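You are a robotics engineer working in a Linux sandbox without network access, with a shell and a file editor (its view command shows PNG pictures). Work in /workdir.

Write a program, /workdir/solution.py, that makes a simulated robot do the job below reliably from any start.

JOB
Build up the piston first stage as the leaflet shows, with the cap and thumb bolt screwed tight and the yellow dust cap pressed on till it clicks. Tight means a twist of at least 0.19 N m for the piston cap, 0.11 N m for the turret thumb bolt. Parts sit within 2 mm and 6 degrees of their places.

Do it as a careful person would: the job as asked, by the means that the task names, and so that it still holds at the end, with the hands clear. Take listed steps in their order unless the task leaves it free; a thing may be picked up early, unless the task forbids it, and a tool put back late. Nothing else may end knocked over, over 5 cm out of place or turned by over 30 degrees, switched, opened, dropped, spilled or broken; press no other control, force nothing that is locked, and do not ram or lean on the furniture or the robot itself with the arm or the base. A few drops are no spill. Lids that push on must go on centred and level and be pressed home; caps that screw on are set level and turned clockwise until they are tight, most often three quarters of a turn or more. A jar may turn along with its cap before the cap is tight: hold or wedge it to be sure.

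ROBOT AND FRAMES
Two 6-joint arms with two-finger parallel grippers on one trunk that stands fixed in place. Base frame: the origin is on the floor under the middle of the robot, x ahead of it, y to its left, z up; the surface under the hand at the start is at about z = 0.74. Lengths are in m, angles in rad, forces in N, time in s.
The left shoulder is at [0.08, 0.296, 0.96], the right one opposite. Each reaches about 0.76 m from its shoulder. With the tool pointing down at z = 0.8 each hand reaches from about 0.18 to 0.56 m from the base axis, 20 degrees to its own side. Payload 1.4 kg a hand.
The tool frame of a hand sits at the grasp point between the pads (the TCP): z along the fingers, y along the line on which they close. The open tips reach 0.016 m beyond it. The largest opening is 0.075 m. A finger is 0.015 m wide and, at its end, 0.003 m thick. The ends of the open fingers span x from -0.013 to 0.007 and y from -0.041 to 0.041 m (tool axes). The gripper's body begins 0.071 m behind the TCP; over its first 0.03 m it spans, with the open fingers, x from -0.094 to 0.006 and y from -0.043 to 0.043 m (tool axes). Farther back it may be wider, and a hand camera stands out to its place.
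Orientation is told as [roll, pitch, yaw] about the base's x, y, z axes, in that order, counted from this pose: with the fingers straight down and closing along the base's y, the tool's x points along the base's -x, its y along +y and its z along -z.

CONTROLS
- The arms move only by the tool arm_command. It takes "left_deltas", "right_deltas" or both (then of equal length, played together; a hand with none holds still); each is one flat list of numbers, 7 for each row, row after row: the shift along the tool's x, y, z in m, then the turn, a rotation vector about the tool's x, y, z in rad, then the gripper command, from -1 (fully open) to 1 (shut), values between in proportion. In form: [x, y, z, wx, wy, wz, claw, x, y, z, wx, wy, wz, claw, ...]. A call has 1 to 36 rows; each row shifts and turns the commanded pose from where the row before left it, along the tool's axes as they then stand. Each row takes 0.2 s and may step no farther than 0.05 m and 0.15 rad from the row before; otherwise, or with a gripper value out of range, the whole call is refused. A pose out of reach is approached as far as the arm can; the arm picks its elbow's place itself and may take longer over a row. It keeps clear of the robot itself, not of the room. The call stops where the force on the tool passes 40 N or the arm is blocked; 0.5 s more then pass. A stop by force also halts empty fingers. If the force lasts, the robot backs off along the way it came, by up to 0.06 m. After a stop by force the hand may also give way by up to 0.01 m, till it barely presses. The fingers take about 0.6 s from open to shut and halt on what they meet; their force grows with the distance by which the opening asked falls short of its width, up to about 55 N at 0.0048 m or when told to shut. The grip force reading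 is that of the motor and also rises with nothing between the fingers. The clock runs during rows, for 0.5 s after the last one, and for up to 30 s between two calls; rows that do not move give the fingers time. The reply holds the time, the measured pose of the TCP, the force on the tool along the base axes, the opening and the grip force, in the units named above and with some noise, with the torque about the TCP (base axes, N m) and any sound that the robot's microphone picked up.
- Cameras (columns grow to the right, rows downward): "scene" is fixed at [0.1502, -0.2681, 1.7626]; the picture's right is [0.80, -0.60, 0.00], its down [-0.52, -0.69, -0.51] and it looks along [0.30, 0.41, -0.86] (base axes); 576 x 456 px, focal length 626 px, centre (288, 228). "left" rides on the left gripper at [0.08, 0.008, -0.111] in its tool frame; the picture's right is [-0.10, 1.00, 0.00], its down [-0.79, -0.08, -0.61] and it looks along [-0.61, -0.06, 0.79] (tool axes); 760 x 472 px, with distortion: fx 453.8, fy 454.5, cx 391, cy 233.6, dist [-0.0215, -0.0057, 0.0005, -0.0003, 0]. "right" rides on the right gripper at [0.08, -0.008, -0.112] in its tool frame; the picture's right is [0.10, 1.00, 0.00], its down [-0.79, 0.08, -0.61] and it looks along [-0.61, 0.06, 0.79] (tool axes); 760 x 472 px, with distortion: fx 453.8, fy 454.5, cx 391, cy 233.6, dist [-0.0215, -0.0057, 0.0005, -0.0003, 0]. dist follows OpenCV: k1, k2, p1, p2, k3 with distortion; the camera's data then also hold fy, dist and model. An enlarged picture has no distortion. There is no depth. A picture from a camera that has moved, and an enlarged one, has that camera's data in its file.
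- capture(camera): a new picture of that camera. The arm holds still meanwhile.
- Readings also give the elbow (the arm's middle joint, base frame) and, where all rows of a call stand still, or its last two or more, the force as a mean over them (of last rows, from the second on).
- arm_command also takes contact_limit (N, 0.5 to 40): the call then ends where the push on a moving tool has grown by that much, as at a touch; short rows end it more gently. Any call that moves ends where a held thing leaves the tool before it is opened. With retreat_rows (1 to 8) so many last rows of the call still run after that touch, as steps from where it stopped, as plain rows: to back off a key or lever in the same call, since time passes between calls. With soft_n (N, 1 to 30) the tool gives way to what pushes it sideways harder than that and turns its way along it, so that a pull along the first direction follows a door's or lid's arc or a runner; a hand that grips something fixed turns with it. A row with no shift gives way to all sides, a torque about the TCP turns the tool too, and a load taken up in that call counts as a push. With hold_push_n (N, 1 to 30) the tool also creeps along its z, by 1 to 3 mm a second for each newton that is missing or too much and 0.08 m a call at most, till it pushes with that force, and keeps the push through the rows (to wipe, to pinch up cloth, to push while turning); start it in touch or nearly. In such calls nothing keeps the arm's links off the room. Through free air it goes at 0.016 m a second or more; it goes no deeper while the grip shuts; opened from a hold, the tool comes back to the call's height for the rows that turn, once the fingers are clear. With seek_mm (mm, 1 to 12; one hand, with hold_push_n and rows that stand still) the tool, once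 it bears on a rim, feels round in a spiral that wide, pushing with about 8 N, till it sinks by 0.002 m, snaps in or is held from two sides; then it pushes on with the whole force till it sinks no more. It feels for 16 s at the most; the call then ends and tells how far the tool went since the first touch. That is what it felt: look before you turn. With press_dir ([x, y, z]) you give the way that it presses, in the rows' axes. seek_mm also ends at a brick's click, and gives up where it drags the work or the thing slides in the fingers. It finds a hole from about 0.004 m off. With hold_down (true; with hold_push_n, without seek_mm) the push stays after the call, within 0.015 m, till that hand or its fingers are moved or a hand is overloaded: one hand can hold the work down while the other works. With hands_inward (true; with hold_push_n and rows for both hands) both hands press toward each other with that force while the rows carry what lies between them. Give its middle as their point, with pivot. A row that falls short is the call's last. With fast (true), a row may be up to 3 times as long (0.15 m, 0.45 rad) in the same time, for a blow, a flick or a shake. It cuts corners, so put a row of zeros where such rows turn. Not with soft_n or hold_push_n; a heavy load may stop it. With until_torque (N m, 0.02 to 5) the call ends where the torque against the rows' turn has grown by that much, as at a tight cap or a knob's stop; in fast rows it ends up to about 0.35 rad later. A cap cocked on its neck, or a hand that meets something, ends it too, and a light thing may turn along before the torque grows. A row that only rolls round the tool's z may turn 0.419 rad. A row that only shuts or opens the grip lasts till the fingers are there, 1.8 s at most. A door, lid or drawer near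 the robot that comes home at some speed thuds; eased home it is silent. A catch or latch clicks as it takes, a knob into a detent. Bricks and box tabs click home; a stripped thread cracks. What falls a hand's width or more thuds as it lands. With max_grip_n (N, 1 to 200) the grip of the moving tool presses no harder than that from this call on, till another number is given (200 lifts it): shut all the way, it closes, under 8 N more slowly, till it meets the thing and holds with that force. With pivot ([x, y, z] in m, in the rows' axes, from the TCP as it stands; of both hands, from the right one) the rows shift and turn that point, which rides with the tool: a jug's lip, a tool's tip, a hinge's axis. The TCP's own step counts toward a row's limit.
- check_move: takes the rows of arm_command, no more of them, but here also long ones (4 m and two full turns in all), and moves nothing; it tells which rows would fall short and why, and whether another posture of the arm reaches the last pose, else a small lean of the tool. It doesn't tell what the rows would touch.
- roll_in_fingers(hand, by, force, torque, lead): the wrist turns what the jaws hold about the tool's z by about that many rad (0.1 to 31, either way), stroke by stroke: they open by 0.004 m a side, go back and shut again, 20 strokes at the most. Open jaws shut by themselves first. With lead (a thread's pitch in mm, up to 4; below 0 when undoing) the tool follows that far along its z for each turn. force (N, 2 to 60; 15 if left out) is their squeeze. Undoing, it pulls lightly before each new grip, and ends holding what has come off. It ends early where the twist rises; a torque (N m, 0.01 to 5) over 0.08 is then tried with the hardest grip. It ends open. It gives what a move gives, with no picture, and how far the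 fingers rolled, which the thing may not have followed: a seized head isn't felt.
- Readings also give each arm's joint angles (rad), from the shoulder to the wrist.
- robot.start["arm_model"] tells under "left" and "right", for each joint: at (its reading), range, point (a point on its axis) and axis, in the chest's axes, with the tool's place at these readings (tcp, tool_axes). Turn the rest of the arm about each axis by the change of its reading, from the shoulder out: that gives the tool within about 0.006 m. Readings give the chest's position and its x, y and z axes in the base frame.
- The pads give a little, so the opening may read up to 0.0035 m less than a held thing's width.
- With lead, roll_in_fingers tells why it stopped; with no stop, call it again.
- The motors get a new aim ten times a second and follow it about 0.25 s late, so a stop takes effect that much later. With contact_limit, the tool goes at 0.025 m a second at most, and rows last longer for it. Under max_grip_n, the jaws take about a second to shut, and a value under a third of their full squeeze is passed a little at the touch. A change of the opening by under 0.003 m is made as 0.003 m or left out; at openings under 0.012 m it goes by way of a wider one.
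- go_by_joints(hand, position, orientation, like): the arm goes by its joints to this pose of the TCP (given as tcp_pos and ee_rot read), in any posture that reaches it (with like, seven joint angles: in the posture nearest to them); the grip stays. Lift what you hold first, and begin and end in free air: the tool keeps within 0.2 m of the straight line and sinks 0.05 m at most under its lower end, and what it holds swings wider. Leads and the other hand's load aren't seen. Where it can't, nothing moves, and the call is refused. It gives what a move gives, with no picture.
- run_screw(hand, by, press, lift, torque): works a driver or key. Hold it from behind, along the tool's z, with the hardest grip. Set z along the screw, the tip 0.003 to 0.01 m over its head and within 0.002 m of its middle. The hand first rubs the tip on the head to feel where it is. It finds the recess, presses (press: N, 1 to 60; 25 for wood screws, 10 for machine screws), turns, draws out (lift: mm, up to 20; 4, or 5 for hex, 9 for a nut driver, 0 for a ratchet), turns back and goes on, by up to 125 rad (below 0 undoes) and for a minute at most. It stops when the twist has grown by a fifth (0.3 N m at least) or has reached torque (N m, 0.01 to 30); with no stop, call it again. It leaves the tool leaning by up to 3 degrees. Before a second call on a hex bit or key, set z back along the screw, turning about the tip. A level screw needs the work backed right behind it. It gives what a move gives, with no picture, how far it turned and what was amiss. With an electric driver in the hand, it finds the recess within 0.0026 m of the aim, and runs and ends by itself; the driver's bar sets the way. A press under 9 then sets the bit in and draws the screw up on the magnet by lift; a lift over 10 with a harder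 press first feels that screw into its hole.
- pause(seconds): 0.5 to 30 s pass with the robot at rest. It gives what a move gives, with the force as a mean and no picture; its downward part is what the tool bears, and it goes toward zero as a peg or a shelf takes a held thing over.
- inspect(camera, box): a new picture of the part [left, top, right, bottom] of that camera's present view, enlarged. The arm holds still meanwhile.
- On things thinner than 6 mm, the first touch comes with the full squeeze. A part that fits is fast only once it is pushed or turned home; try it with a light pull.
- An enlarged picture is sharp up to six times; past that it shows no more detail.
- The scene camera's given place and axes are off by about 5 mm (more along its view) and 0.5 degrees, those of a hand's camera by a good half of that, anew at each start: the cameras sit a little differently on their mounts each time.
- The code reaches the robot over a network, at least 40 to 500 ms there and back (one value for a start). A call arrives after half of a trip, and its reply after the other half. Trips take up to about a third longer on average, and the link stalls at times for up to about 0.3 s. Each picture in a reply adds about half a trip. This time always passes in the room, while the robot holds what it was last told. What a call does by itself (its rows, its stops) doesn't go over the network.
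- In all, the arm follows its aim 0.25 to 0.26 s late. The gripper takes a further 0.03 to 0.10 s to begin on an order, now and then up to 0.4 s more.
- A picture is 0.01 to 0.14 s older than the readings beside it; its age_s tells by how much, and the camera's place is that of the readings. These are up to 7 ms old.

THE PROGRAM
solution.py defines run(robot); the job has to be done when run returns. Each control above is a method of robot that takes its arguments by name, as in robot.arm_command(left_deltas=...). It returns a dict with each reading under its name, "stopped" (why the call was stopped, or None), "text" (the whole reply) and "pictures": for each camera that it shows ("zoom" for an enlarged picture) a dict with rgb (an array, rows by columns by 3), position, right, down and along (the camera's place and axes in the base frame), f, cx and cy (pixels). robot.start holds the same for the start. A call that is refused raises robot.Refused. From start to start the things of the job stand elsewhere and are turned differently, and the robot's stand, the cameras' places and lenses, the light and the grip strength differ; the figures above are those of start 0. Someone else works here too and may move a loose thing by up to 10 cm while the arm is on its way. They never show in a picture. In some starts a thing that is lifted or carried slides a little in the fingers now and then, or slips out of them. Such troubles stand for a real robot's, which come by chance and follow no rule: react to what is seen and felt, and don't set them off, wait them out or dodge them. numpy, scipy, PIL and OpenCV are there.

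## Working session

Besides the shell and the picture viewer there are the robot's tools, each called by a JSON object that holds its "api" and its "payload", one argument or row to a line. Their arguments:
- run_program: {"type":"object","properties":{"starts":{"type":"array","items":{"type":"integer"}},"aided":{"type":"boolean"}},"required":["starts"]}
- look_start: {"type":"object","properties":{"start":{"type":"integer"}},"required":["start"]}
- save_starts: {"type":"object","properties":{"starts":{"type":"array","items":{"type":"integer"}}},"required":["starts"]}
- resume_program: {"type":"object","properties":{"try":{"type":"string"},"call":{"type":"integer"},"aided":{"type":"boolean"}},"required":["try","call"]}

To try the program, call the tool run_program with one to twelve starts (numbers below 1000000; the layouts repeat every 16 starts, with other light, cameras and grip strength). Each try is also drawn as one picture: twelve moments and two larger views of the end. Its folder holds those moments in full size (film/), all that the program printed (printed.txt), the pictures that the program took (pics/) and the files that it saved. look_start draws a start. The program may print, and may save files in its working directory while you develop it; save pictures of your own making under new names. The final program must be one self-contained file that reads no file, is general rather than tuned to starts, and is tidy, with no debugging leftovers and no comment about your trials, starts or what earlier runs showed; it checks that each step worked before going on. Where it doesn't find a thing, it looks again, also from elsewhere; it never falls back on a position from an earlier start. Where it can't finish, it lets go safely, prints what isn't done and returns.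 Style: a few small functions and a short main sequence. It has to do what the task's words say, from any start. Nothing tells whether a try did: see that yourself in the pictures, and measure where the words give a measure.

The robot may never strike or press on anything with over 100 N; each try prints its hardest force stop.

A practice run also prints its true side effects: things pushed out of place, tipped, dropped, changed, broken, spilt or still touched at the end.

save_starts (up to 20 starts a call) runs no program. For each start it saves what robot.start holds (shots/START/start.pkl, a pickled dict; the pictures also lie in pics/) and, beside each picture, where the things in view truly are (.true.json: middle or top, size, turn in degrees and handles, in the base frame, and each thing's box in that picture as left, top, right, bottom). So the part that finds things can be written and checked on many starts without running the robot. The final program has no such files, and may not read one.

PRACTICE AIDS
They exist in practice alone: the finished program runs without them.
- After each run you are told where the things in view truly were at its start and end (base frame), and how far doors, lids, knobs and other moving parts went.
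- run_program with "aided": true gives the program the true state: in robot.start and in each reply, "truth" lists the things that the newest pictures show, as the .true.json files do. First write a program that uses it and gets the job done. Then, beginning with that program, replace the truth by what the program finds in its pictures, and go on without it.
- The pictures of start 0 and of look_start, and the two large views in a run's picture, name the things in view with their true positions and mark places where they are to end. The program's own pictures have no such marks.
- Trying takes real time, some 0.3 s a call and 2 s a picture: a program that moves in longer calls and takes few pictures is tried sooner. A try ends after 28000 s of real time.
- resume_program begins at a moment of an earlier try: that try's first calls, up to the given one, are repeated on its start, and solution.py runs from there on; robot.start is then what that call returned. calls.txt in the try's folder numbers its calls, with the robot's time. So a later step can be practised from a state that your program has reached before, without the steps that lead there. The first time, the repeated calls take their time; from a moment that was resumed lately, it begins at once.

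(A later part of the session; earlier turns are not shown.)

```bash
cd /workdir; ls dev dev/src; wc -l dev/src/*; cat dev/build.sh
```

```text
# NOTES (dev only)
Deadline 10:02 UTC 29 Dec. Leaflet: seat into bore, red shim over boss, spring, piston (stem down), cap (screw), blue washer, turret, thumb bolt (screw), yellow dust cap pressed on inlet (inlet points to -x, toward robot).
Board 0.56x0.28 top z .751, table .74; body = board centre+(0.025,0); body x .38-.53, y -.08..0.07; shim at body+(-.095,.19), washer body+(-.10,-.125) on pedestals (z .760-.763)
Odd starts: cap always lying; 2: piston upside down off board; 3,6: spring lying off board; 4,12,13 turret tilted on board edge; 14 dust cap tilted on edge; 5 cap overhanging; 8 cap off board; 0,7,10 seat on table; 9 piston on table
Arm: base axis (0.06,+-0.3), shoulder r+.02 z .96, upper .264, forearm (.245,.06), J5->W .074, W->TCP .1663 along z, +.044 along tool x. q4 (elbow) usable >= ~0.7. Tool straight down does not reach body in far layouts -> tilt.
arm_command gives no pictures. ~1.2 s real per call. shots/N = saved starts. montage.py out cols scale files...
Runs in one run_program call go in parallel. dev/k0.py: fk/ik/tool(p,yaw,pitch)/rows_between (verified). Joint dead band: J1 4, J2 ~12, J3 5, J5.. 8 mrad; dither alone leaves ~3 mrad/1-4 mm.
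Start 10: left hand stayed 115 mm above command while next to the right hand (cause not shown; maybe self-collision avoidance + command reset).
dev:
ba.py
ba2.py
ba3.py
ba4.py
build.sh
cal1.py
cal2.pkl
cal2.py
draw.py
e1.py
e2.py
e3.py
e4.py
e5.py
e6.py
e7.py
e8.py
e9.py
ed.py
fake.py
fing.py
harness.py
k0.py
k1.py
k2.py
kerr.py
lg.py
lib.py
lint.py
meas.py
mock.py
p1.py
p2.py
p3.py
p4.py
rp.py
src
src_ctx5
src_ctx6
src_ctx7
src_ctx8
src_ctx9
st.py
sv.py
t1.py
t10.py
t11.py
t12.py
t13.py
t14.py
t15.py
t16.py
t17.py
t18.py
t19.py
t2.py
t20.py
t21.py
t22.py
t23.py
t24.py
t25.py
t26.py
t27.py
t28.py
t29.py
t3.py
t30.py
t31.py
t32.py
t33.py
t34.py
t35.py
t36.py
t37.py
t38.py
t39.py
t4.py
t40.py
t41.py
t42.py
t43.py
t44.py
t45.py
t46.py
t47.py
t48.py
t49.py
t5.py
t50.py
t51.py
t52.py
t53.py
t54.py
t55.py
t56.py
t6.py
t7.py
t8.py
t9.py
tm.py
v0.py
v1.py

dev/src:
a_geom.py
b_shapes.py
c_vision.py
d_arm.py
e_cell.py
f_plan.py
g_find.py
h_work.py
i_fasten.py
j_main.py
  222 dev/src/a_geom.py
   38 dev/src/b_shapes.py
  200 dev/src/c_vision.py
  217 dev/src/d_arm.py
  160 dev/src/e_cell.py
  167 dev/src/f_plan.py
  146 dev/src/g_find.py
  218 dev/src/h_work.py
  114 dev/src/i_fasten.py
   83 dev/src/j_main.py
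 1565 total
#!/bin/bash
# build.sh [experiment.py]: sources + harness (+ experiment); build.sh final: sources only
cd /workdir
if [ "$1" = final ]; then cat dev/src/[a-y]_*.py > solution.py; else cat dev/src/[a-y]_*.py dev/harness.py $1 > solution.py; fi
python3 -m py_compile solution.py && wc -l solution.py; rm -rf __pycache__
```

```bash
cd /workdir; cat dev/src/a_geom.py dev/src/b_shapes.py
```

```text
"""Builds up the piston first stage: seat, shim, spring, piston, cap, washer, turret, thumb bolt, dust cap.

Poses are 4 x 4 matrices in the site frame: its origin lies on the job board under the body's axis, the inlet
points along -x. Things are found by fitting the outlines of their known shapes to the edges in a picture.
"""
from contextlib import suppress
from dataclasses import dataclass
from itertools import product

import cv2
import numpy as np
from numpy.linalg import inv, norm
from scipy.ndimage import binary_fill_holes
from scipy.optimize import least_squares
from scipy.spatial.transform import Rotation

MM, DEG = 0.001, np.pi / 180
X, Y, Z = np.eye(3)


class Trouble(Exception):
    """A step did not work."""


class Lost(Exception):
    """A part is nowhere to be found."""


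class NoWay(Trouble):
    """A move is not possible; nothing has moved."""


class Stopped(Trouble):
    """A move ended early."""


# ---------------------------------------------------------------- geometry

def rot(vector):
    return cv2.Rodrigues(np.array(vector, float))[0]


def frame(axes=np.eye(3), origin=(0, 0, 0)):
    pose = np.eye(4)
    pose[:3, :3], pose[:3, 3] = axes, origin
    return pose


def shift(vector):
    return frame(origin=vector)


def turn(vector, about=(0, 0, 0)):
    return frame(rot(vector), about - rot(vector) @ about)


def rotvec(pose):
    return Rotation.from_matrix(pose[:3, :3]).as_rotvec()


def apply(pose, points):
    return points @ pose[:3, :3].T + pose[:3, 3]


def apply_each(poses, points):
    return np.einsum('nij,kj->nki', poses[:, :3, :3], points) + poses[:, None, :3, 3]


def unit(vectors):
    return vectors / (norm(vectors, axis=-1, keepdims=True) + 1e-12)


def swing(start, end):
    """The shortest turn that takes one direction into another."""
    axis = np.cross(start, end)
    return unit(axis) * np.arctan2(norm(axis), start @ end)


def polyline(corners, step, weight):
    """Outline points along a chain of corners: place, direction and weight of each."""
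    rows = []
    for a, b in zip(corners, corners[1:]):
        count = max(1, int(norm(b - a) / step))
        share = (np.arange(count)[:, None] + 0.5) / count
        rows.append(np.c_[a + share * (b - a), np.tile([*unit(b - a), weight], (count, 1))])
    return np.vstack(rows)


# ---------------------------------------------------------------- solids

class Section:
    """The signed distance to a polygon that is given in mm."""

    def __init__(self, corners, cell):
        corners = np.array(corners, float)
        self.cell, self.low, self.high = cell * MM, (corners.min(0) - 6) * MM, (corners.max(0) + 6) * MM
        filled = np.zeros(((self.high - self.low) / self.cell + 2).astype(int)[::-1], np.uint8)
        cv2.fillPoly(filled, [np.round((corners * MM - self.low) / self.cell).astype(np.int32)], 1)
        outer, inner = (cv2.distanceTransform(mask, cv2.DIST_L2, 5) for mask in (1 - filled, filled))
        self.grid = (outer - inner + filled) * self.cell

    def distance(self, u, v):
        near_u, near_v = np.clip(u, self.low[0], self.high[0]), np.clip(v, self.low[1], self.high[1])
        column, row = ((w - low) / self.cell + 0.5 for w, low in zip((near_u, near_v), self.low))
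        return self.grid[row.astype(int), column.astype(int)] + np.hypot(u - near_u, v - near_v)


class Turned:
    """A solid of revolution. Its section runs anticlockwise as (radius, height, how plainly that rim shows).

    A weight below zero marks a rim that only stands for the grain of the surface, like the coils of a spring.
    """

    def __init__(self, *corners):
        table = np.array([(*corner, 1)[:3] for corner in corners], float)
        self.corners, self.weights = table[:, :2] * MM, table[:, 2]
        (self.radius, self.height), self.size = self.corners.max(0), norm(self.corners, axis=1).max()
        self.rims = np.vstack([np.insert(self.corners, 1, 0, axis=1) @ rot(k * np.pi / 6 * Z) for k in range(12)])
        self.section = Section(np.c_[np.where(table[:, 0] > 0, table[:, 0], -3), table[:, 1]], 0.1)

    def distance(self, points):
        return self.section.distance(np.hypot(points[..., 0], points[..., 1]), points[..., 2])

    def outline(self, eye, step):
        rows, sides = [], np.roll(self.corners, -1, 0) - self.corners
        for k, ((r, z), (dr, dz)) in enumerate(zip(self.corners, sides)):
            if r == 0:
                continue
            angle = np.linspace(0, 2 * np.pi, max(10, int(2 * np.pi * r / step)), endpoint=False)
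            c, s, zero = np.cos(angle), np.sin(angle), 0 * angle
            before, after = (b * (eye[0] * c + eye[1] * s - r) > a * (eye[2] - z) for a, b in sides[[k - 1, k]])
            convex = sides[k - 1, 0] * dz > sides[k - 1, 1] * dr
            weight = np.where(before & after, self.weights[k], (before != after) & convex)
            rows.append(np.c_[r * c, r * s, z + zero, -s, c, zero, weight])
            grazing = (r + dr / dz * (eye[2] - z)) / np.hypot(*eye[:2]) if dz > 1.4 * MM else 1
            if abs(grazing) < 1:
                for a in np.arctan2(eye[1], eye[0]) + np.arccos(grazing) * np.array([1, -1]):
                    rows.append(polyline(np.array([[r, 0, z], [r + dr, 0, z + dz]]) @ rot(a * Z).T, step, 1))
        return np.vstack(rows)


class Block:
    """A box between two corners that are given in mm; its outline is the rim of its top."""

    def __init__(self, low, high, weight=0):
        self.low, self.high, self.weight = np.array(low) * MM, np.array(high) * MM, weight
        self.size, self.height = norm(np.maximum(-self.low, self.high)), self.high[2]
        self.rims = np.array(list(product(*zip(self.low, self.high))))

    def distance(self, points):
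        beyond = np.maximum(self.low - points, points - self.high)
        return norm(np.maximum(beyond, 0), axis=-1) + np.minimum(beyond.max(-1), 0)

    def outline(self, eye, step):
        (x0, y0, _), (x1, y1, z) = self.low, self.high
        corners = np.array([[x0, y0, z], [x1, y0, z], [x1, y1, z], [x0, y1, z], [x0, y0, z]])
        return polyline(corners, 2 * step, self.weight)


class Gripper:
    """A hand in its tool frame: two flat fingers, and balls for the palm, the wrist and the camera."""

    SIDE = np.array([(7, 16), (-4, 16), (-25, -15), (-38, -30), (-54, -39), (-94, -44), (-94, -58), (14, -58),
                     (8, -12)])
    SECTION = Section(SIDE, 0.5)
    EDGE = np.array([(-26.7, 0, -13.7), (-5.7, 0, 14.3), (5.8, 0, 14.6), (7, 2.3, 14), (8, 6.6, -14.2),
                     (10.5, 14.2, -39.4)]) * MM
    BALLS = np.array([(-68, 22, -85, 28), (-68, -22, -85, 28), (-16, 22, -85, 28), (-16, -22, -85, 28),
                      (-44, 0, -130, 40), (-44, 0, -180, 42), (-44, 0, -235, 45), (40, 0, -135, 18),
                      (91, 0, -125, 17)]) * MM
    SIGHT_LINE = np.array([(60, 0, -83, 10)]) * MM
    size = 0.3

    def __init__(self, gap):
        self.gap = gap

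    @staticmethod
    def thickness(z):
        return np.interp(z, [-58 * MM, -12 * MM, 16 * MM], [22 * MM, 7.5 * MM, 3 * MM])

    def distance(self, points):
        x, y, z = np.moveaxis(points, -1, 0)
        across = np.abs(y) - self.gap / 2
        fingers = np.maximum(self.SECTION.distance(x, z), np.maximum(-across, across - self.thickness(z)))
        return np.min([fingers] + [norm(points - ball[:3], axis=-1) - ball[3] for ball in self.BALLS], axis=0)

    def outline(self, eye, step):
        return np.vstack([polyline((self.EDGE + self.gap / 2 * Y) * [1, side, 1], step, 1) for side in (1, -1)])

    def finger(self, side):
        """Points round the rims of a finger."""
        rim = np.insert(self.SIDE[[5, 4, 3, 2, 1, 0, 8, 7]], 1, 0, axis=1) * MM
        x, _, z = np.vstack([rim, polyline(rim, 9 * MM, 0)[:, :3]]).T
        return np.vstack([np.c_[x, side * (self.gap / 2 + depth), z] for depth in (0 * z, self.thickness(z))])

    def probes(self, load=None):
        """Balls (x, y, z, radius) that stand for the hand and its load where their room is checked."""
        points = np.vstack([self.finger(1), self.finger(-1)] + ([load.rims()[::2]] if load else []))
        balls = np.vstack([np.insert(points, 3, 0, axis=1), self.BALLS, self.SIGHT_LINE])
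        balls[:, 3] += 0.03 * np.hypot(balls[:, 0], balls[:, 2] - 0.016)
        return balls


@dataclass(eq=False)
class Thing:
    """A solid at a pose."""
    solid: object
    pose: np.ndarray

    def distance(self, points):
        return self.solid.distance(apply(inv(self.pose), points))

    def rims(self):
        return apply(self.pose, self.solid.rims)


def ring(outer, inner, height, bevel, inner_bevel):
    return Turned((inner + inner_bevel, 0), (outer - bevel, 0, 0), (outer, bevel), (outer, height - bevel),
                  (outer - bevel, height), (inner + inner_bevel, height), (inner, height - inner_bevel),
                  (inner, inner_bevel))


# ---------------------------------------------------------------- the things of the job

SHAPES = {
    'seat': Turned((0, 0), (5.3, 0), (5.9, .6, .3), (5.9, 15.3, .2), (5.35, 16), (0, 16)),
    'shim': ring(14.55, 9.4, 3, .6, .5),
    'spring': Turned((10.8, .8, 0), (11.7, 0, 0), (13.1, .85, 0), (13.45, 1.6, 0),
                     *[(13.45, z, -1) for z in (4, 9, 14, 19, 24)], (13.45, 26.4, 0), (13.15, 27.2, 0),
                     (12, 28, 0), (10.8, 27.2, 0), (10.3, 26.4, 0), (10.3, 1.6, 0)),
    'piston': Turned((0, 0), (5.4, 0), (5.8, .4), (5.85, 30, .3), (8.5, 33), (8.5, 35.2), (16.1, 35.2, .5),
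                     (16.45, 35.5), (16.45, 38.55), (16.45, 41.3), (16.45, 44), (15.55, 45), (2.85, 45),
                     (2.85, 40, 0), (0, 40)),
    'cap': Turned((17.5, 0), (20, 0), (20.4, .2), (20.55, 16, 0), (21.5, 17.4, 0), (21.55, 49, 0), (20.4, 50.8, 0),
                  (20.4, 54.85), (18.3, 56.9, .5), (7.7, 57, .2), (7.75, 81.5), (7.05, 82), (4.5, 82), (4.5, 70, 0),
                  (0, 70), (0, 51), (17, 51, 0), (17, .5, 0)),
    'washer': ring(16.85, 8.5, 3, .55, .45),
    'turret': ring(18.9, 8.4, 22, .65, .85),
    'bolt': Turned((0, 0), (2.9, 0, .3), (3.65, .85, .3), (3.7, 12.6, .3), (12.15, 12.6, .3), (12.5, 12.9, .3),
                   (12.55, 23.45, 0), (11.35, 25), (0, 25)),
    'dust': Turned((11.8, 0), (14.2, 0), (14.2, 15.5, .5), (14.2, 16.8), (14.2, 18.7), (12.9, 20), (0, 20), (0, 16),
                   (11.8, 16, 0)),
    'body': Turned((0, 19), (11, 19, 0), (11, 34.6, 0), (14, 34.6, 0), (20.45, 39.2), (20.45, 67.2), (20.05, 68.1),
                   (16.55, 69.3, .7), (16.6, 77.25), (16.05, 78), (8.95, 77.8, .3), (9, 84.95, .6), (8.2, 86, .7),
                   (7, 86), (6.45, 85), (6.45, 50, 0), (0, 50)),
    'inlet': Turned((0, 18), (8.6, 18, 0), (9.15, 25, 0), (15.65, 25, 0), (16.45, 27.5, 0), (16.65, 34.9, 0),
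                    (15.55, 38.5, .7), (10.5, 39.35), (10.4, 50.35, 0), (9.25, 52.7, .5), (6.85, 52.7), (4.8, 52.25),
                    (0, 52.25)),
}
INLET = frame(rot(-90 * DEG * Y), 50.7 * MM * Z)
MOUTH = Thing(Turned((0, 85.9), (6.45, 85.9), (6.45, 86), (0, 86)), frame())
PLATE = Thing(Block((-49.6, -64.7, 0), (49.6, 64.7, 19.1), 0.5), frame())
BOARD = Thing(Block((-165, -280, -11), (115, 280, 0), 0.3), frame())
LEAFLET = Thing(Block((0, -320, -50), (200, 320, 310)), frame(rot(24 * DEG * Y), (0.136, 0, -0.011)))
BODY = [Thing(SHAPES['body'], frame()), Thing(SHAPES['inlet'], INLET), PLATE]
FIXTURES = [Thing(Turned((0, 0), (r, 0), (r, z), (0, z)), shift([x * MM, y * MM, 0]))
            for x, y, r, z in ((5, 135, 11, 20), (0, -135, 9, 12), (-100, 125, 11, 3), (-95, 190, 12, 9),
                               (-100, -125, 12, 9))]
```

```bash
cd /workdir; cat dev/src/c_vision.py dev/src/d_arm.py
```

```text
# ---------------------------------------------------------------- pictures

def camera_pose(picture):
    axes = Rotation.from_matrix(np.c_[picture['right'], picture['down'], picture['along']]).as_matrix()
    return frame(axes, picture['position'])


class View:
    """An enlarged picture, the pose of its camera and the hands that may hide something in it."""

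    def __init__(self, picture, pose, hands):
        self.rgb, self.pose, self.hands = picture['rgb'], pose, hands
        self.focal, self.centre = picture['f'], np.array([picture['cx'], picture['cy']]) - 0.5
        self.size = np.array(self.rgb.shape[1::-1])
        smooth = cv2.GaussianBlur(16 * np.sqrt(self.rgb.astype(np.float32) + 8), (0, 0), 1.1)
        self.slopes = [cv2.Sobel(smooth, cv2.CV_32F, k, 1 - k, scale=1 / 8) for k in (1, 0)]
        self.maps = {}

    def pixels(self, points):
        local = apply(inv(self.pose), points)
        return self.centre + self.focal * local[..., :2] / np.maximum(local[..., 2:], 0.01)

    def scale(self, point):
        """Pixels per metre at a point."""
        return self.focal / max(apply(inv(self.pose), point)[2], 0.05)

    def sees(self, points, things):
        pixels = self.pixels(points)
        seen = ((pixels > 3) & (pixels < self.size - 4)).all(-1)
        rays = unit(self.pose[:3, 3] - points)
        steps = np.linspace(0.7, 15, 56) ** 2 * MM
        steps = steps[steps < norm(self.pose[:3, 3] - points.mean(0)) - 0.04, None]
        line, spread = points.mean(0) + rays.mean(0) * steps, norm(points - points.mean(0), axis=1).max() + MM
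        for thing in [*things, *self.hands]:
            near = norm(line - thing.pose[:3, 3], axis=1).min() < thing.solid.size + spread
            if near and thing.distance(line).min() < spread:
                seen[seen] = thing.distance(points[seen, None] + rays[seen, None] * steps).min(1) > -0.1 * MM
        return seen

    def outline(self, things, others=(), grain=False, spacing=6):
        """The visible outline of things: place, direction and weight of its points."""
        rows = []
        for thing in things:
            local = thing.solid.outline(apply(inv(thing.pose), self.pose[:3, 3]),
                                        spacing / self.scale(thing.pose[:3, 3]))
            local = local[(local[:, 6] != 0) if grain else (local[:, 6] > 0)]
            rows.append(np.c_[apply(thing.pose, local[:, :3]), local[:, 3:6] @ thing.pose[:3, :3].T, abs(local[:, 6])])
        rows = np.vstack(rows)
        rows = rows[self.sees(rows[:, :3], [*things, *others])]
        if len(rows) < 6:
            return np.array([[*things[0].pose[:3, 3], *Z, 0]])
        pixels = self.pixels(rows[:, :3])
        crowd = np.exp(-2.5 * ((pixels[:, None] - pixels) ** 2).sum(2) / spacing ** 2) @ rows[:, 6]
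        rows[:, 6] /= np.maximum(crowd / 1.5, 1)
        return rows

    def silhouette(self, points):
        """The mask of the pixels that the hull of these points covers."""
        corners = cv2.convexHull(np.clip(self.pixels(points), -9999, 9999).astype(np.int32))
        return cv2.fillConvexPoly(np.zeros(self.size[::-1], np.uint8), corners, 1)

    def regions(self, thing):
        """The pixels well within a thing's silhouette, those of a band round it, and how many make 2 mm there."""
        gap, inside = 0.002 * self.scale(thing.pose[:3, 3]), self.silhouette(thing.rims())
        depth = cv2.distanceTransform(inside, cv2.DIST_L2, 3) - cv2.distanceTransform(1 - inside, cv2.DIST_L2, 3)
        return depth > 0.7 * gap, np.abs(depth + 1.2 * gap + 2) < 0.8 * gap, gap

    def clutter(self, band):
        """How much of a band of pixels shows edges."""
        power = np.maximum(np.sqrt(sum((slope[band] ** 2).sum(1) for slope in self.slopes)) - 2, 0)
        return (power / (power + 3)).mean()

    def surface(self, core, band, gap):
        """How bright the core is against the band, and how grainy it is."""
        grey = self.rgb.mean(2, dtype=np.float32) + 1
        fine, coarse = (cv2.GaussianBlur(grey, (0, 0), share * gap) for share in (0.15, 0.6))
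        return np.array([np.median(grey[core]) / np.percentile(grey[band], 70),
                         10 * np.median(np.abs(fine - coarse)[core]) / grey[core].mean()])

    def normals(self, points, directions):
        pixels = self.pixels(points)
        return pixels, unit(self.pixels(points + 1e-4 * directions) - pixels)[:, ::-1] * [1, -1]

    def nearest_edges(self, pixels, normals, width):
        """For each pixel, how far along its normal the likeliest edge lies, and how likely that is."""
        steps = np.arange(-int(3 * width) - 2, int(3 * width) + 3)
        where = (pixels[:, None] + steps[:, None] * normals[:, None]).astype(np.float32)
        gx, gy = (cv2.remap(slope, where, None, cv2.INTER_LINEAR) for slope in self.slopes)
        nx, ny = normals.T[:, :, None, None]
        across, along = norm(gx * nx + gy * ny, axis=2), norm(gx * ny - gy * nx, axis=2)
        a, b, c = across[:, :-2], across[:, 1:-1], across[:, 2:]
        power = np.maximum(b - 2 * along[:, 1:-1] - 0.6, 0) * (b >= a) * (b > c)
        offset = steps[1:-1] + 0.5 * (a - c) / np.minimum(a - 2 * b + c, -1e-6) * (power > 0)
        likely = power / (power + 2) * np.exp(-0.5 * (offset / width) ** 2)
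        best = np.arange(len(pixels)), likely.argmax(1)
        return offset[best], likely[best]

    def edge_maps(self, cell):
        """Edge strength in eight directions, over cells of that many pixels."""
        if cell not in self.maps:
            gx, gy = self.slopes
            xx, xy, yy = (gx * gx).sum(2), (gx * gy).sum(2), (gy * gy).sum(2)
            power = np.maximum(np.sqrt(np.hypot(xx - yy, 2 * xy)) - 0.8, 0)
            angle = np.arctan2(2 * xy, xx - yy)
            maps = []
            for k in range(8):
                edges = power / (power + 2) * np.maximum(np.cos(angle - k * np.pi / 4), 0) ** 3
                edges = cv2.dilate(edges.astype(np.float32), np.ones((cell | 1, cell | 1), np.uint8))
                edges = cv2.resize(edges, None, fx=1 / cell, fy=1 / cell, interpolation=cv2.INTER_AREA)
                maps.append(np.pad(edges - 0.5 * cv2.blur(edges, (9, 9)), 1))
            self.maps[cell] = np.array(maps)
        return self.maps[cell]


def move(things, motion):
    for thing in things:
        thing.pose = motion @ thing.pose


@dataclass
class Sight:
    """Things to be found in a view, and others that may hide them.

    Each row of freedom is a shift and a turn by which they may be off. Sights that are taken together move by
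    the same mix of their rows.
    """
    view: View
    things: list
    others: list
    freedom: np.ndarray

    def outline(self, motion=frame(), **options):
        return self.view.outline([Thing(thing.solid, motion @ thing.pose) for thing in self.things], self.others,
                                 **options)

    def scale(self):
        return self.view.scale(self.things[0].pose[:3, 3])


def freedom(shifts, turns=0.0, axes=np.eye(3)):
    """Rows for shifts along three axes and for turns about them."""
    return np.kron(np.eye(2), axes[:3, :3].T) * np.r_[np.ones(3) * shifts, np.ones(3) * turns][:, None]


def search(*sights, steps=20):
    """The shift of the first sight's things with which the most outline lies on edges, and its score."""
    spans = norm(sights[0].freedom[:, :3], axis=1)
    step = np.clip(spans.max() * sights[0].scale() / steps, 2, 12) / sights[0].scale()
    mixes = [np.arange(-int(span / step), int(span / step) + 1) * step / max(span, step) for span in spans]
    mixes = np.stack(np.meshgrid(*mixes), -1).reshape(-1, len(spans))
    scores = -0.002 * norm(mixes, axis=1)
    for sight in sights:
        rows, view, cell = sight.outline(grain=True), sight.view, int(np.clip(round(step * sight.scale()), 2, 12))
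        rows = rows[::1 + len(rows) // 160]
        maps, (_, normals) = view.edge_maps(cell), view.normals(rows[:, :3], rows[:, 3:6])
        layer = np.round(np.arctan2(normals[:, 1], normals[:, 0]) * 8 / np.pi).astype(int) % 8
        points, shifts = apply(inv(view.pose), rows[:, :3]), mixes @ sight.freedom[:, :3] @ view.pose[:3, :3]
        x, y, depth = np.float32(shifts.T)[:, :, None] + np.float32(points.T)[:, None]
        row, column = (np.clip(side / depth * float(view.focal / cell) + float(centre), 0, size - 1).astype(int)
                       for side, centre, size in zip((y, x), (view.centre[::-1] + 0.5) / cell + 1, maps.shape[1:]))
        scores += maps[layer, row, column] @ rows[:, 6] / max(rows[:, 6].sum(), 15)
    return shift(mixes[scores.argmax()] @ sights[0].freedom[:, :3]), scores.max() / len(sights)


def fit(width, *sights, least=15):
    """For each sight, the motion that lays its outline on edges up to about width pixels away.

    Also gives the share of each outline, or of that least number of its points, that then lies on an edge.
    """
    centre, mix = sights[0].things[0].pose[:3, 3], np.zeros(len(sights[0].freedom))
    motions = [frame()] * len(sights)
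    for k, width in enumerate(np.r_[np.geomspace(width, 1.2, 8), 1.2]):
        if k in (0, 4):
            outlines = [(sight.outline(motion), inv(motion)) for sight, motion in zip(sights, motions)]
        normal, target, scores = np.eye(len(mix)), -mix, []
        for sight, motion, (rows, back) in zip(sights, motions, outlines):
            view, points = sight.view, apply(motion @ back, rows[:, :3])
            pixels, normals = view.normals(points, rows[:, 3:6] @ (motion @ back)[:3, :3].T)
            offset, likely = view.nearest_edges(pixels, normals, width)
            slope = np.stack([((view.pixels(points + 1e-5 * axis) - pixels) * normals).sum(1) * 1e5
                              for axis in (X, Y, Z)], 1)
            slope = np.c_[slope, np.cross(points - apply(motion, centre), slope)] @ sight.freedom.T
            weight = likely * rows[:, 6] / (2 * width) ** 2
            normal, target = normal + slope.T @ (weight[:, None] * slope), target + slope.T @ (weight * offset)
            scores.append(likely @ rows[:, 6] / max(rows[:, 6].sum(), least))
        mix = mix + np.linalg.solve(normal, target)
        motions = [shift(state[:3]) @ turn(state[3:], centre) for state in (mix @ s.freedom for s in sights)]
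    return motions, scores


def register(view, things, others, reach, tilt):
    """Corrects the view's camera pose by things whose places are known."""
    view.pose = inv(search(Sight(view, things, others, freedom([reach, reach, 0], 0, view.pose)))[0]) @ view.pose
    sight = Sight(view, things, others, freedom(reach, tilt))
    for width in (np.clip(reach * sight.scale() / 5, 5, 20), 4):
        (motion,), (score,) = fit(width, sight, least=100)
        view.pose = inv(motion) @ view.pose
    return score


# ---------------------------------------------------------------- arms

DOWN = np.diag([-1.0, 1, -1])
OPEN = 0.075
UPPER_ARM, FOREARM, WRIST, REACH = 0.264, np.array([0.245, 0, 0.06]), 0.074, np.array([0.044, 0, 0.1663])
LIMITS = np.array([[-2.0, -1.4, 0.7, -1.52, -1.45, -1.98], [2.0, 2.0, 2.95, 1.52, 1.45, 1.98]])
FRICTION = np.array([[-4, -20, -13, -12, -11, -9], [4, 13, 14, 9, 11, 9]]) * 0.001
STIFFNESS = np.array([80, 80, 80, 10, 10, 10])
MIDDLE = np.array([0, 0.5, 1.4, 1.0, 0, 0])
BONES = np.array([np.interp(np.r_[0:2:0.2, 2:4.1:1 / 3], range(5), joint) for joint in np.eye(5)]).T
GIRTHS = BONES @ [0.1, 0.1, 0.085, 0.08, 0.08]
MODEL_SLACK = np.array([0.05] * 6 + [0.015] * 6 + [0.012, 0.012, 0.005])


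def forward(q):
    """The tool's pose, seen from the shoulder's foot, for swing, shoulder, elbow, wrist pitch, wrist yaw and roll."""
    upper, fore, wrist = (rot(angle * Y) for angle in np.cumsum(q[1:4] - [0, np.pi / 2, np.pi / 2]))
    axes = wrist @ rot(q[4] * X) @ rot(q[5] * Z) @ DOWN
    origin = 0.02 * X + UPPER_ARM * upper[:, 2] + fore @ FOREARM - WRIST * wrist[:, 2] + axes @ REACH
    return frame(rot(q[0] * Z)) @ frame(axes, origin)


def backward(poses):
    """The joint angles for a pose or for many; not-a-number beyond the arm's length."""
    x, y, z = np.moveaxis(poses[..., :3, 3] - poses[..., :3, :3] @ REACH, -1, 0)
    heading, axes = np.arctan2(y, x), np.moveaxis(poses[..., :3, :3] @ DOWN, (-2, -1), (0, 1))
    across = np.cos(heading) * axes[1] - np.sin(heading) * axes[0]
    pitch = np.arctan2(np.cos(heading) * axes[0, 2] + np.sin(heading) * axes[1, 2], axes[2, 2])
    out, up, length = np.hypot(x, y) - 0.02 + WRIST * np.sin(pitch), z + WRIST * np.cos(pitch), norm(FOREARM)
    cosine = (out ** 2 + up ** 2 - UPPER_ARM ** 2 - length ** 2) / (2 * UPPER_ARM * length)
    bend = np.arccos(np.where(np.abs(cosine) < 1, cosine, np.nan))
    shoulder = np.arctan2(out, up) - np.arctan2(length * np.sin(bend), UPPER_ARM + length * cosine)
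    elbow = bend + np.arctan2(FOREARM[2], FOREARM[0])
    return np.stack([heading, shoulder, elbow, pitch + np.pi - shoulder - elbow,
                     np.arcsin(np.clip(-across[2], -1, 1)), np.arctan2(across[0], across[1])], -1)


def margin(q):
    """How far joint angles are from the nearest limit."""
    return np.nan_to_num(np.minimum(q - LIMITS[0], LIMITS[1] - q).min(-1), nan=-1)


def rows_between(a, b, length, angle):
    """In how many steps of that length and angle the tool gets from one pose to another."""
    return max(norm(b[:3, 3] - a[:3, 3]) / length, norm(rotvec(inv(a) @ b)) / angle)


class Camera:
    def __init__(self, robot, name):
        self.robot, self.name, self.lens = robot, name, robot.start['pictures'][name]
        self.mount = camera_pose(self.lens)

    def camera(self):
        return self.mount

    def picture(self, point, span):
        """An enlarged picture that shows about span metres round a point."""
        size = np.array(self.lens['rgb'].shape[1::-1])
        x, y, depth = apply(inv(self.camera()), point)
        zoom = np.clip(size[1] * depth / (self.lens['f'] * span), 1.02, 6)
        half = size / zoom / 2
        middle = [self.lens['cx'], self.lens['cy']] + self.lens['f'] * np.array([x, y]) / max(depth, 0.01)
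        middle = np.clip(middle, half + 1, size - half - 1)
        box = np.r_[middle - half, middle + half].tolist()
        return self.robot.inspect(camera=self.name, box=box)['pictures']['zoom']


class Arm(Camera):
    """An arm and its camera. Joint angles are the motors' readings; pose() corrects them by what was seen."""

    def __init__(self, robot, name, side):
        super().__init__(robot, name)
        self.side, self.foot = side, shift([0.06, 0.3 * side, 0.96])
        self.base, self.errors, self.sightings = frame(), np.zeros(15), []
        self.read(robot.start)
        self.mount = inv(self.pose()) @ self.mount
        self.aim, self.sag, self.asked, self.part, self.load = self.q, np.zeros(6), OPEN, None, None

    def read(self, reply):
        axes = Rotation.from_euler('xyz', reply[self.name + '_ee_rot']).as_matrix() @ DOWN
        self.q = backward(inv(self.foot) @ frame(axes, reply[self.name + '_tcp_pos']))
        self.gap, self.twist = reply[self.name + '_grip_width'], reply[self.name + '_wrist_torque'][2]

    def pose(self, q=None, errors=None):
        q, errors = self.q if q is None else q, self.errors if errors is None else errors
        return self.base @ self.foot @ shift(errors[12:]) @ forward(q + errors[:6] + errors[6:12] * (q - MIDDLE))

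    def joints(self, pose):
        true = backward(inv(self.base @ self.foot @ shift(self.errors[12:])) @ pose)
        return MIDDLE + (true - self.errors[:6] - MIDDLE) / (1 + self.errors[6:12])

    def camera(self):
        return self.pose() @ self.mount

    def hand(self):
        return Thing(Gripper(self.gap), self.pose())

    def skeleton(self, poses):
        """For each pose of the hand, points along the arm from the shoulder to the finger tips."""
        q = self.joints(poses)
        turns = np.exp(-1j * np.cumsum(q[:, 1:4] - [0, np.pi / 2, np.pi / 2], 1))
        flat = np.cumsum(np.insert(turns * [UPPER_ARM * 1j, FOREARM @ [1, 0, 1j], -WRIST * 1j], 0, 0.02, axis=1), 1)
        joints = np.stack([flat.real * np.cos(q[:, :1]), flat.real * np.sin(q[:, :1]), flat.imag], -1)
        return BONES @ np.concatenate([apply(self.base @ self.foot, joints), poses[:, None, :3, 3]], 1)

    def learn(self, camera, point):
        """Refits the arm's errors, given where its camera truly was while it looked at a point."""
        tool = camera @ inv(self.mount)
        self.sightings = [old for old in self.sightings if np.abs(old[0] - self.q).max() > 0.15]
        self.sightings.append((self.q, tool, point))

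        def misses(errors):
            wrong = [(self.pose(q, errors) @ inv(tool), point) for q, tool, point in self.sightings]
            rows = [np.r_[(apply(w, point) - point) / MM, rotvec(w) / 0.006] for w, point in wrong]
            return np.concatenate([*rows, 2 * rows[-1], errors / MODEL_SLACK])

        self.errors = least_squares(misses, self.errors, x_scale=MODEL_SLACK, max_nfev=5).x

    def order(self, control, **arguments):
        try:
            reply = control(**arguments)
        except self.robot.Refused as refusal:
            raise NoWay(f'the {self.name} arm refused: {refusal}') from refusal
        self.read(reply)
        return reply

    def jump(self, q):
        """Goes by the joints to these angles, which also settles where the motors aim."""
        pose = self.foot @ forward(q)
        angles = Rotation.from_matrix(pose[:3, :3] @ DOWN).as_euler('xyz')
        self.order(self.robot.go_by_joints, hand=self.name, position=pose[:3, 3].tolist(), orientation=angles.tolist())
        self.aim = q

    def play(self, aims, **options):
        """Sends the motors through these aims, a row each at the least. Returns the last reply."""
        rows, commands = [], [forward(self.aim)]
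        for start, end in zip([self.aim, *aims], aims):
            poses = [forward(q) for q in np.linspace(start, end, 5)]
            count = 1 + int(4 * max(rows_between(a, b, 0.045, 0.14) for a, b in zip(poses, poses[1:])))
            for aim in np.linspace(start, end, count + 1)[1:]:
                step = inv(commands[-1]) @ forward(aim)
                rows.append(np.round([*step[:3, 3], *rotvec(step), 1 - 2 * self.asked / OPEN], 4))
                commands.append(commands[-1] @ frame(rot(rows[-1][3:6]), rows[-1][:3]))
        for first in range(0, len(rows), 36):
            deltas = {self.name + '_deltas': np.ravel(rows[first:first + 36]).tolist()}
            reply = self.order(self.robot.arm_command, **deltas, **options)
            if reply['stopped'] or 'out of reach' in reply['text']:
                self.aim = self.q
                with suppress(NoWay):
                    self.jump(self.q)
                raise Stopped(reply['stopped'] or f'the {self.name} arm fell short')
            self.aim = backward(commands[min(first + 36, len(rows))])
        return reply

    def lag(self, q, rising):
        """By how much each joint trails its aim at these angles, while it rises or falls and bears the load."""
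        lag = np.where(rising, FRICTION[1], FRICTION[0]) + self.sag
        if self.part:
            centre = apply(self.load.pose, self.part.bulk)
            heights = np.array([apply(forward(q + step), centre)[2] for step in 0.001 * np.eye(7, 6)])
            lag += self.part.weight * (heights[:6] - heights[6]) / 0.001 / STIFFNESS
        return lag

    def follow(self, path, **options):
        """Follows joint angles, with aims that lead them by the lag."""
        aims, last, lag = [], self.q, self.aim - self.q
        for q in path:
            moves = np.abs(q - last) > 0.002
            lag, last = np.where(moves, self.lag(q, q > last), lag), np.where(moves, q, last)
            aims.append(last + lag)
        return self.play(aims, **options)

    def line(self, goal, step):
        """The joint angles along a straight line to a pose."""
        start = self.pose()
        count = 1 + int(rows_between(start, goal, step, 0.08))
        motion, angle = goal[:3, 3] - start[:3, 3], rotvec(inv(start) @ goal)
        path = self.joints(np.array([shift(share * motion) @ start @ turn(share * angle)
                                     for share in np.linspace(0, 1, count + 1)[1:]]))
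        if margin(path).min() < -0.03:
            raise NoWay(f'the {self.name} arm cannot reach there')
        return path

    def slide(self, goal, step=0.01):
        self.follow(self.line(goal, step))

    def settle(self, goal, way, within):
        """Comes up to a pose along a way, with every joint moving, and again if it rests farther beside the line."""
        q = self.line(goal, 1)[-1]
        back = self.joints(shift(-0.008 * way) @ goal) - q
        rising = back < -0.001
        back += np.where(rising, -1, 1) * [0.006, 0.008, 0.008, 0.008, 0.012, 0.012]
        for gain, slack in ((0.4, 1), (0.3, 1), (0.25, 1.3), (0.2, 1.6), (0.2, 2), (0.2, 3)):
            start, end = q + back + self.lag(q, ~rising), q + self.lag(q, rising)
            self.play([start, start] + [end + share * (start - end) for share in (0.65, 0.35, 0.12, 0)])
            miss = self.pose()[:3, 3] - goal[:3, 3]
            if norm(miss) > 0.018:
                self.sag = np.zeros(6)
                raise Trouble(f'the {self.name} hand is held up')
            self.sag = np.clip(self.sag + gain * (q - self.q), -0.04, 0.04)
            if norm(miss - 0.8 * (miss @ way) * way) < slack * within:
                break

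    def creep(self, motion, push=0.005):
        """Goes on the way it came, with aims at most that far beyond the goal. Gives by how much it falls short."""
        way, goal, lag, beyond = unit(motion), shift(motion) @ self.pose(), self.aim - self.q, 0
        self.play(self.line(goal, 0.003) + lag)
        while (short := (goal - self.pose())[:3, 3] @ way) > 0.001 and beyond < push:
            beyond = min(beyond + max(short, 0.002), push)
            self.play([self.joints(shift(beyond * way) @ goal) + lag])
        return short

    def grip(self, gap, force=None):
        self.asked = np.clip(gap, 0, OPEN)
        return self.play([self.aim], **({'max_grip_n': force} if force else {}))
```

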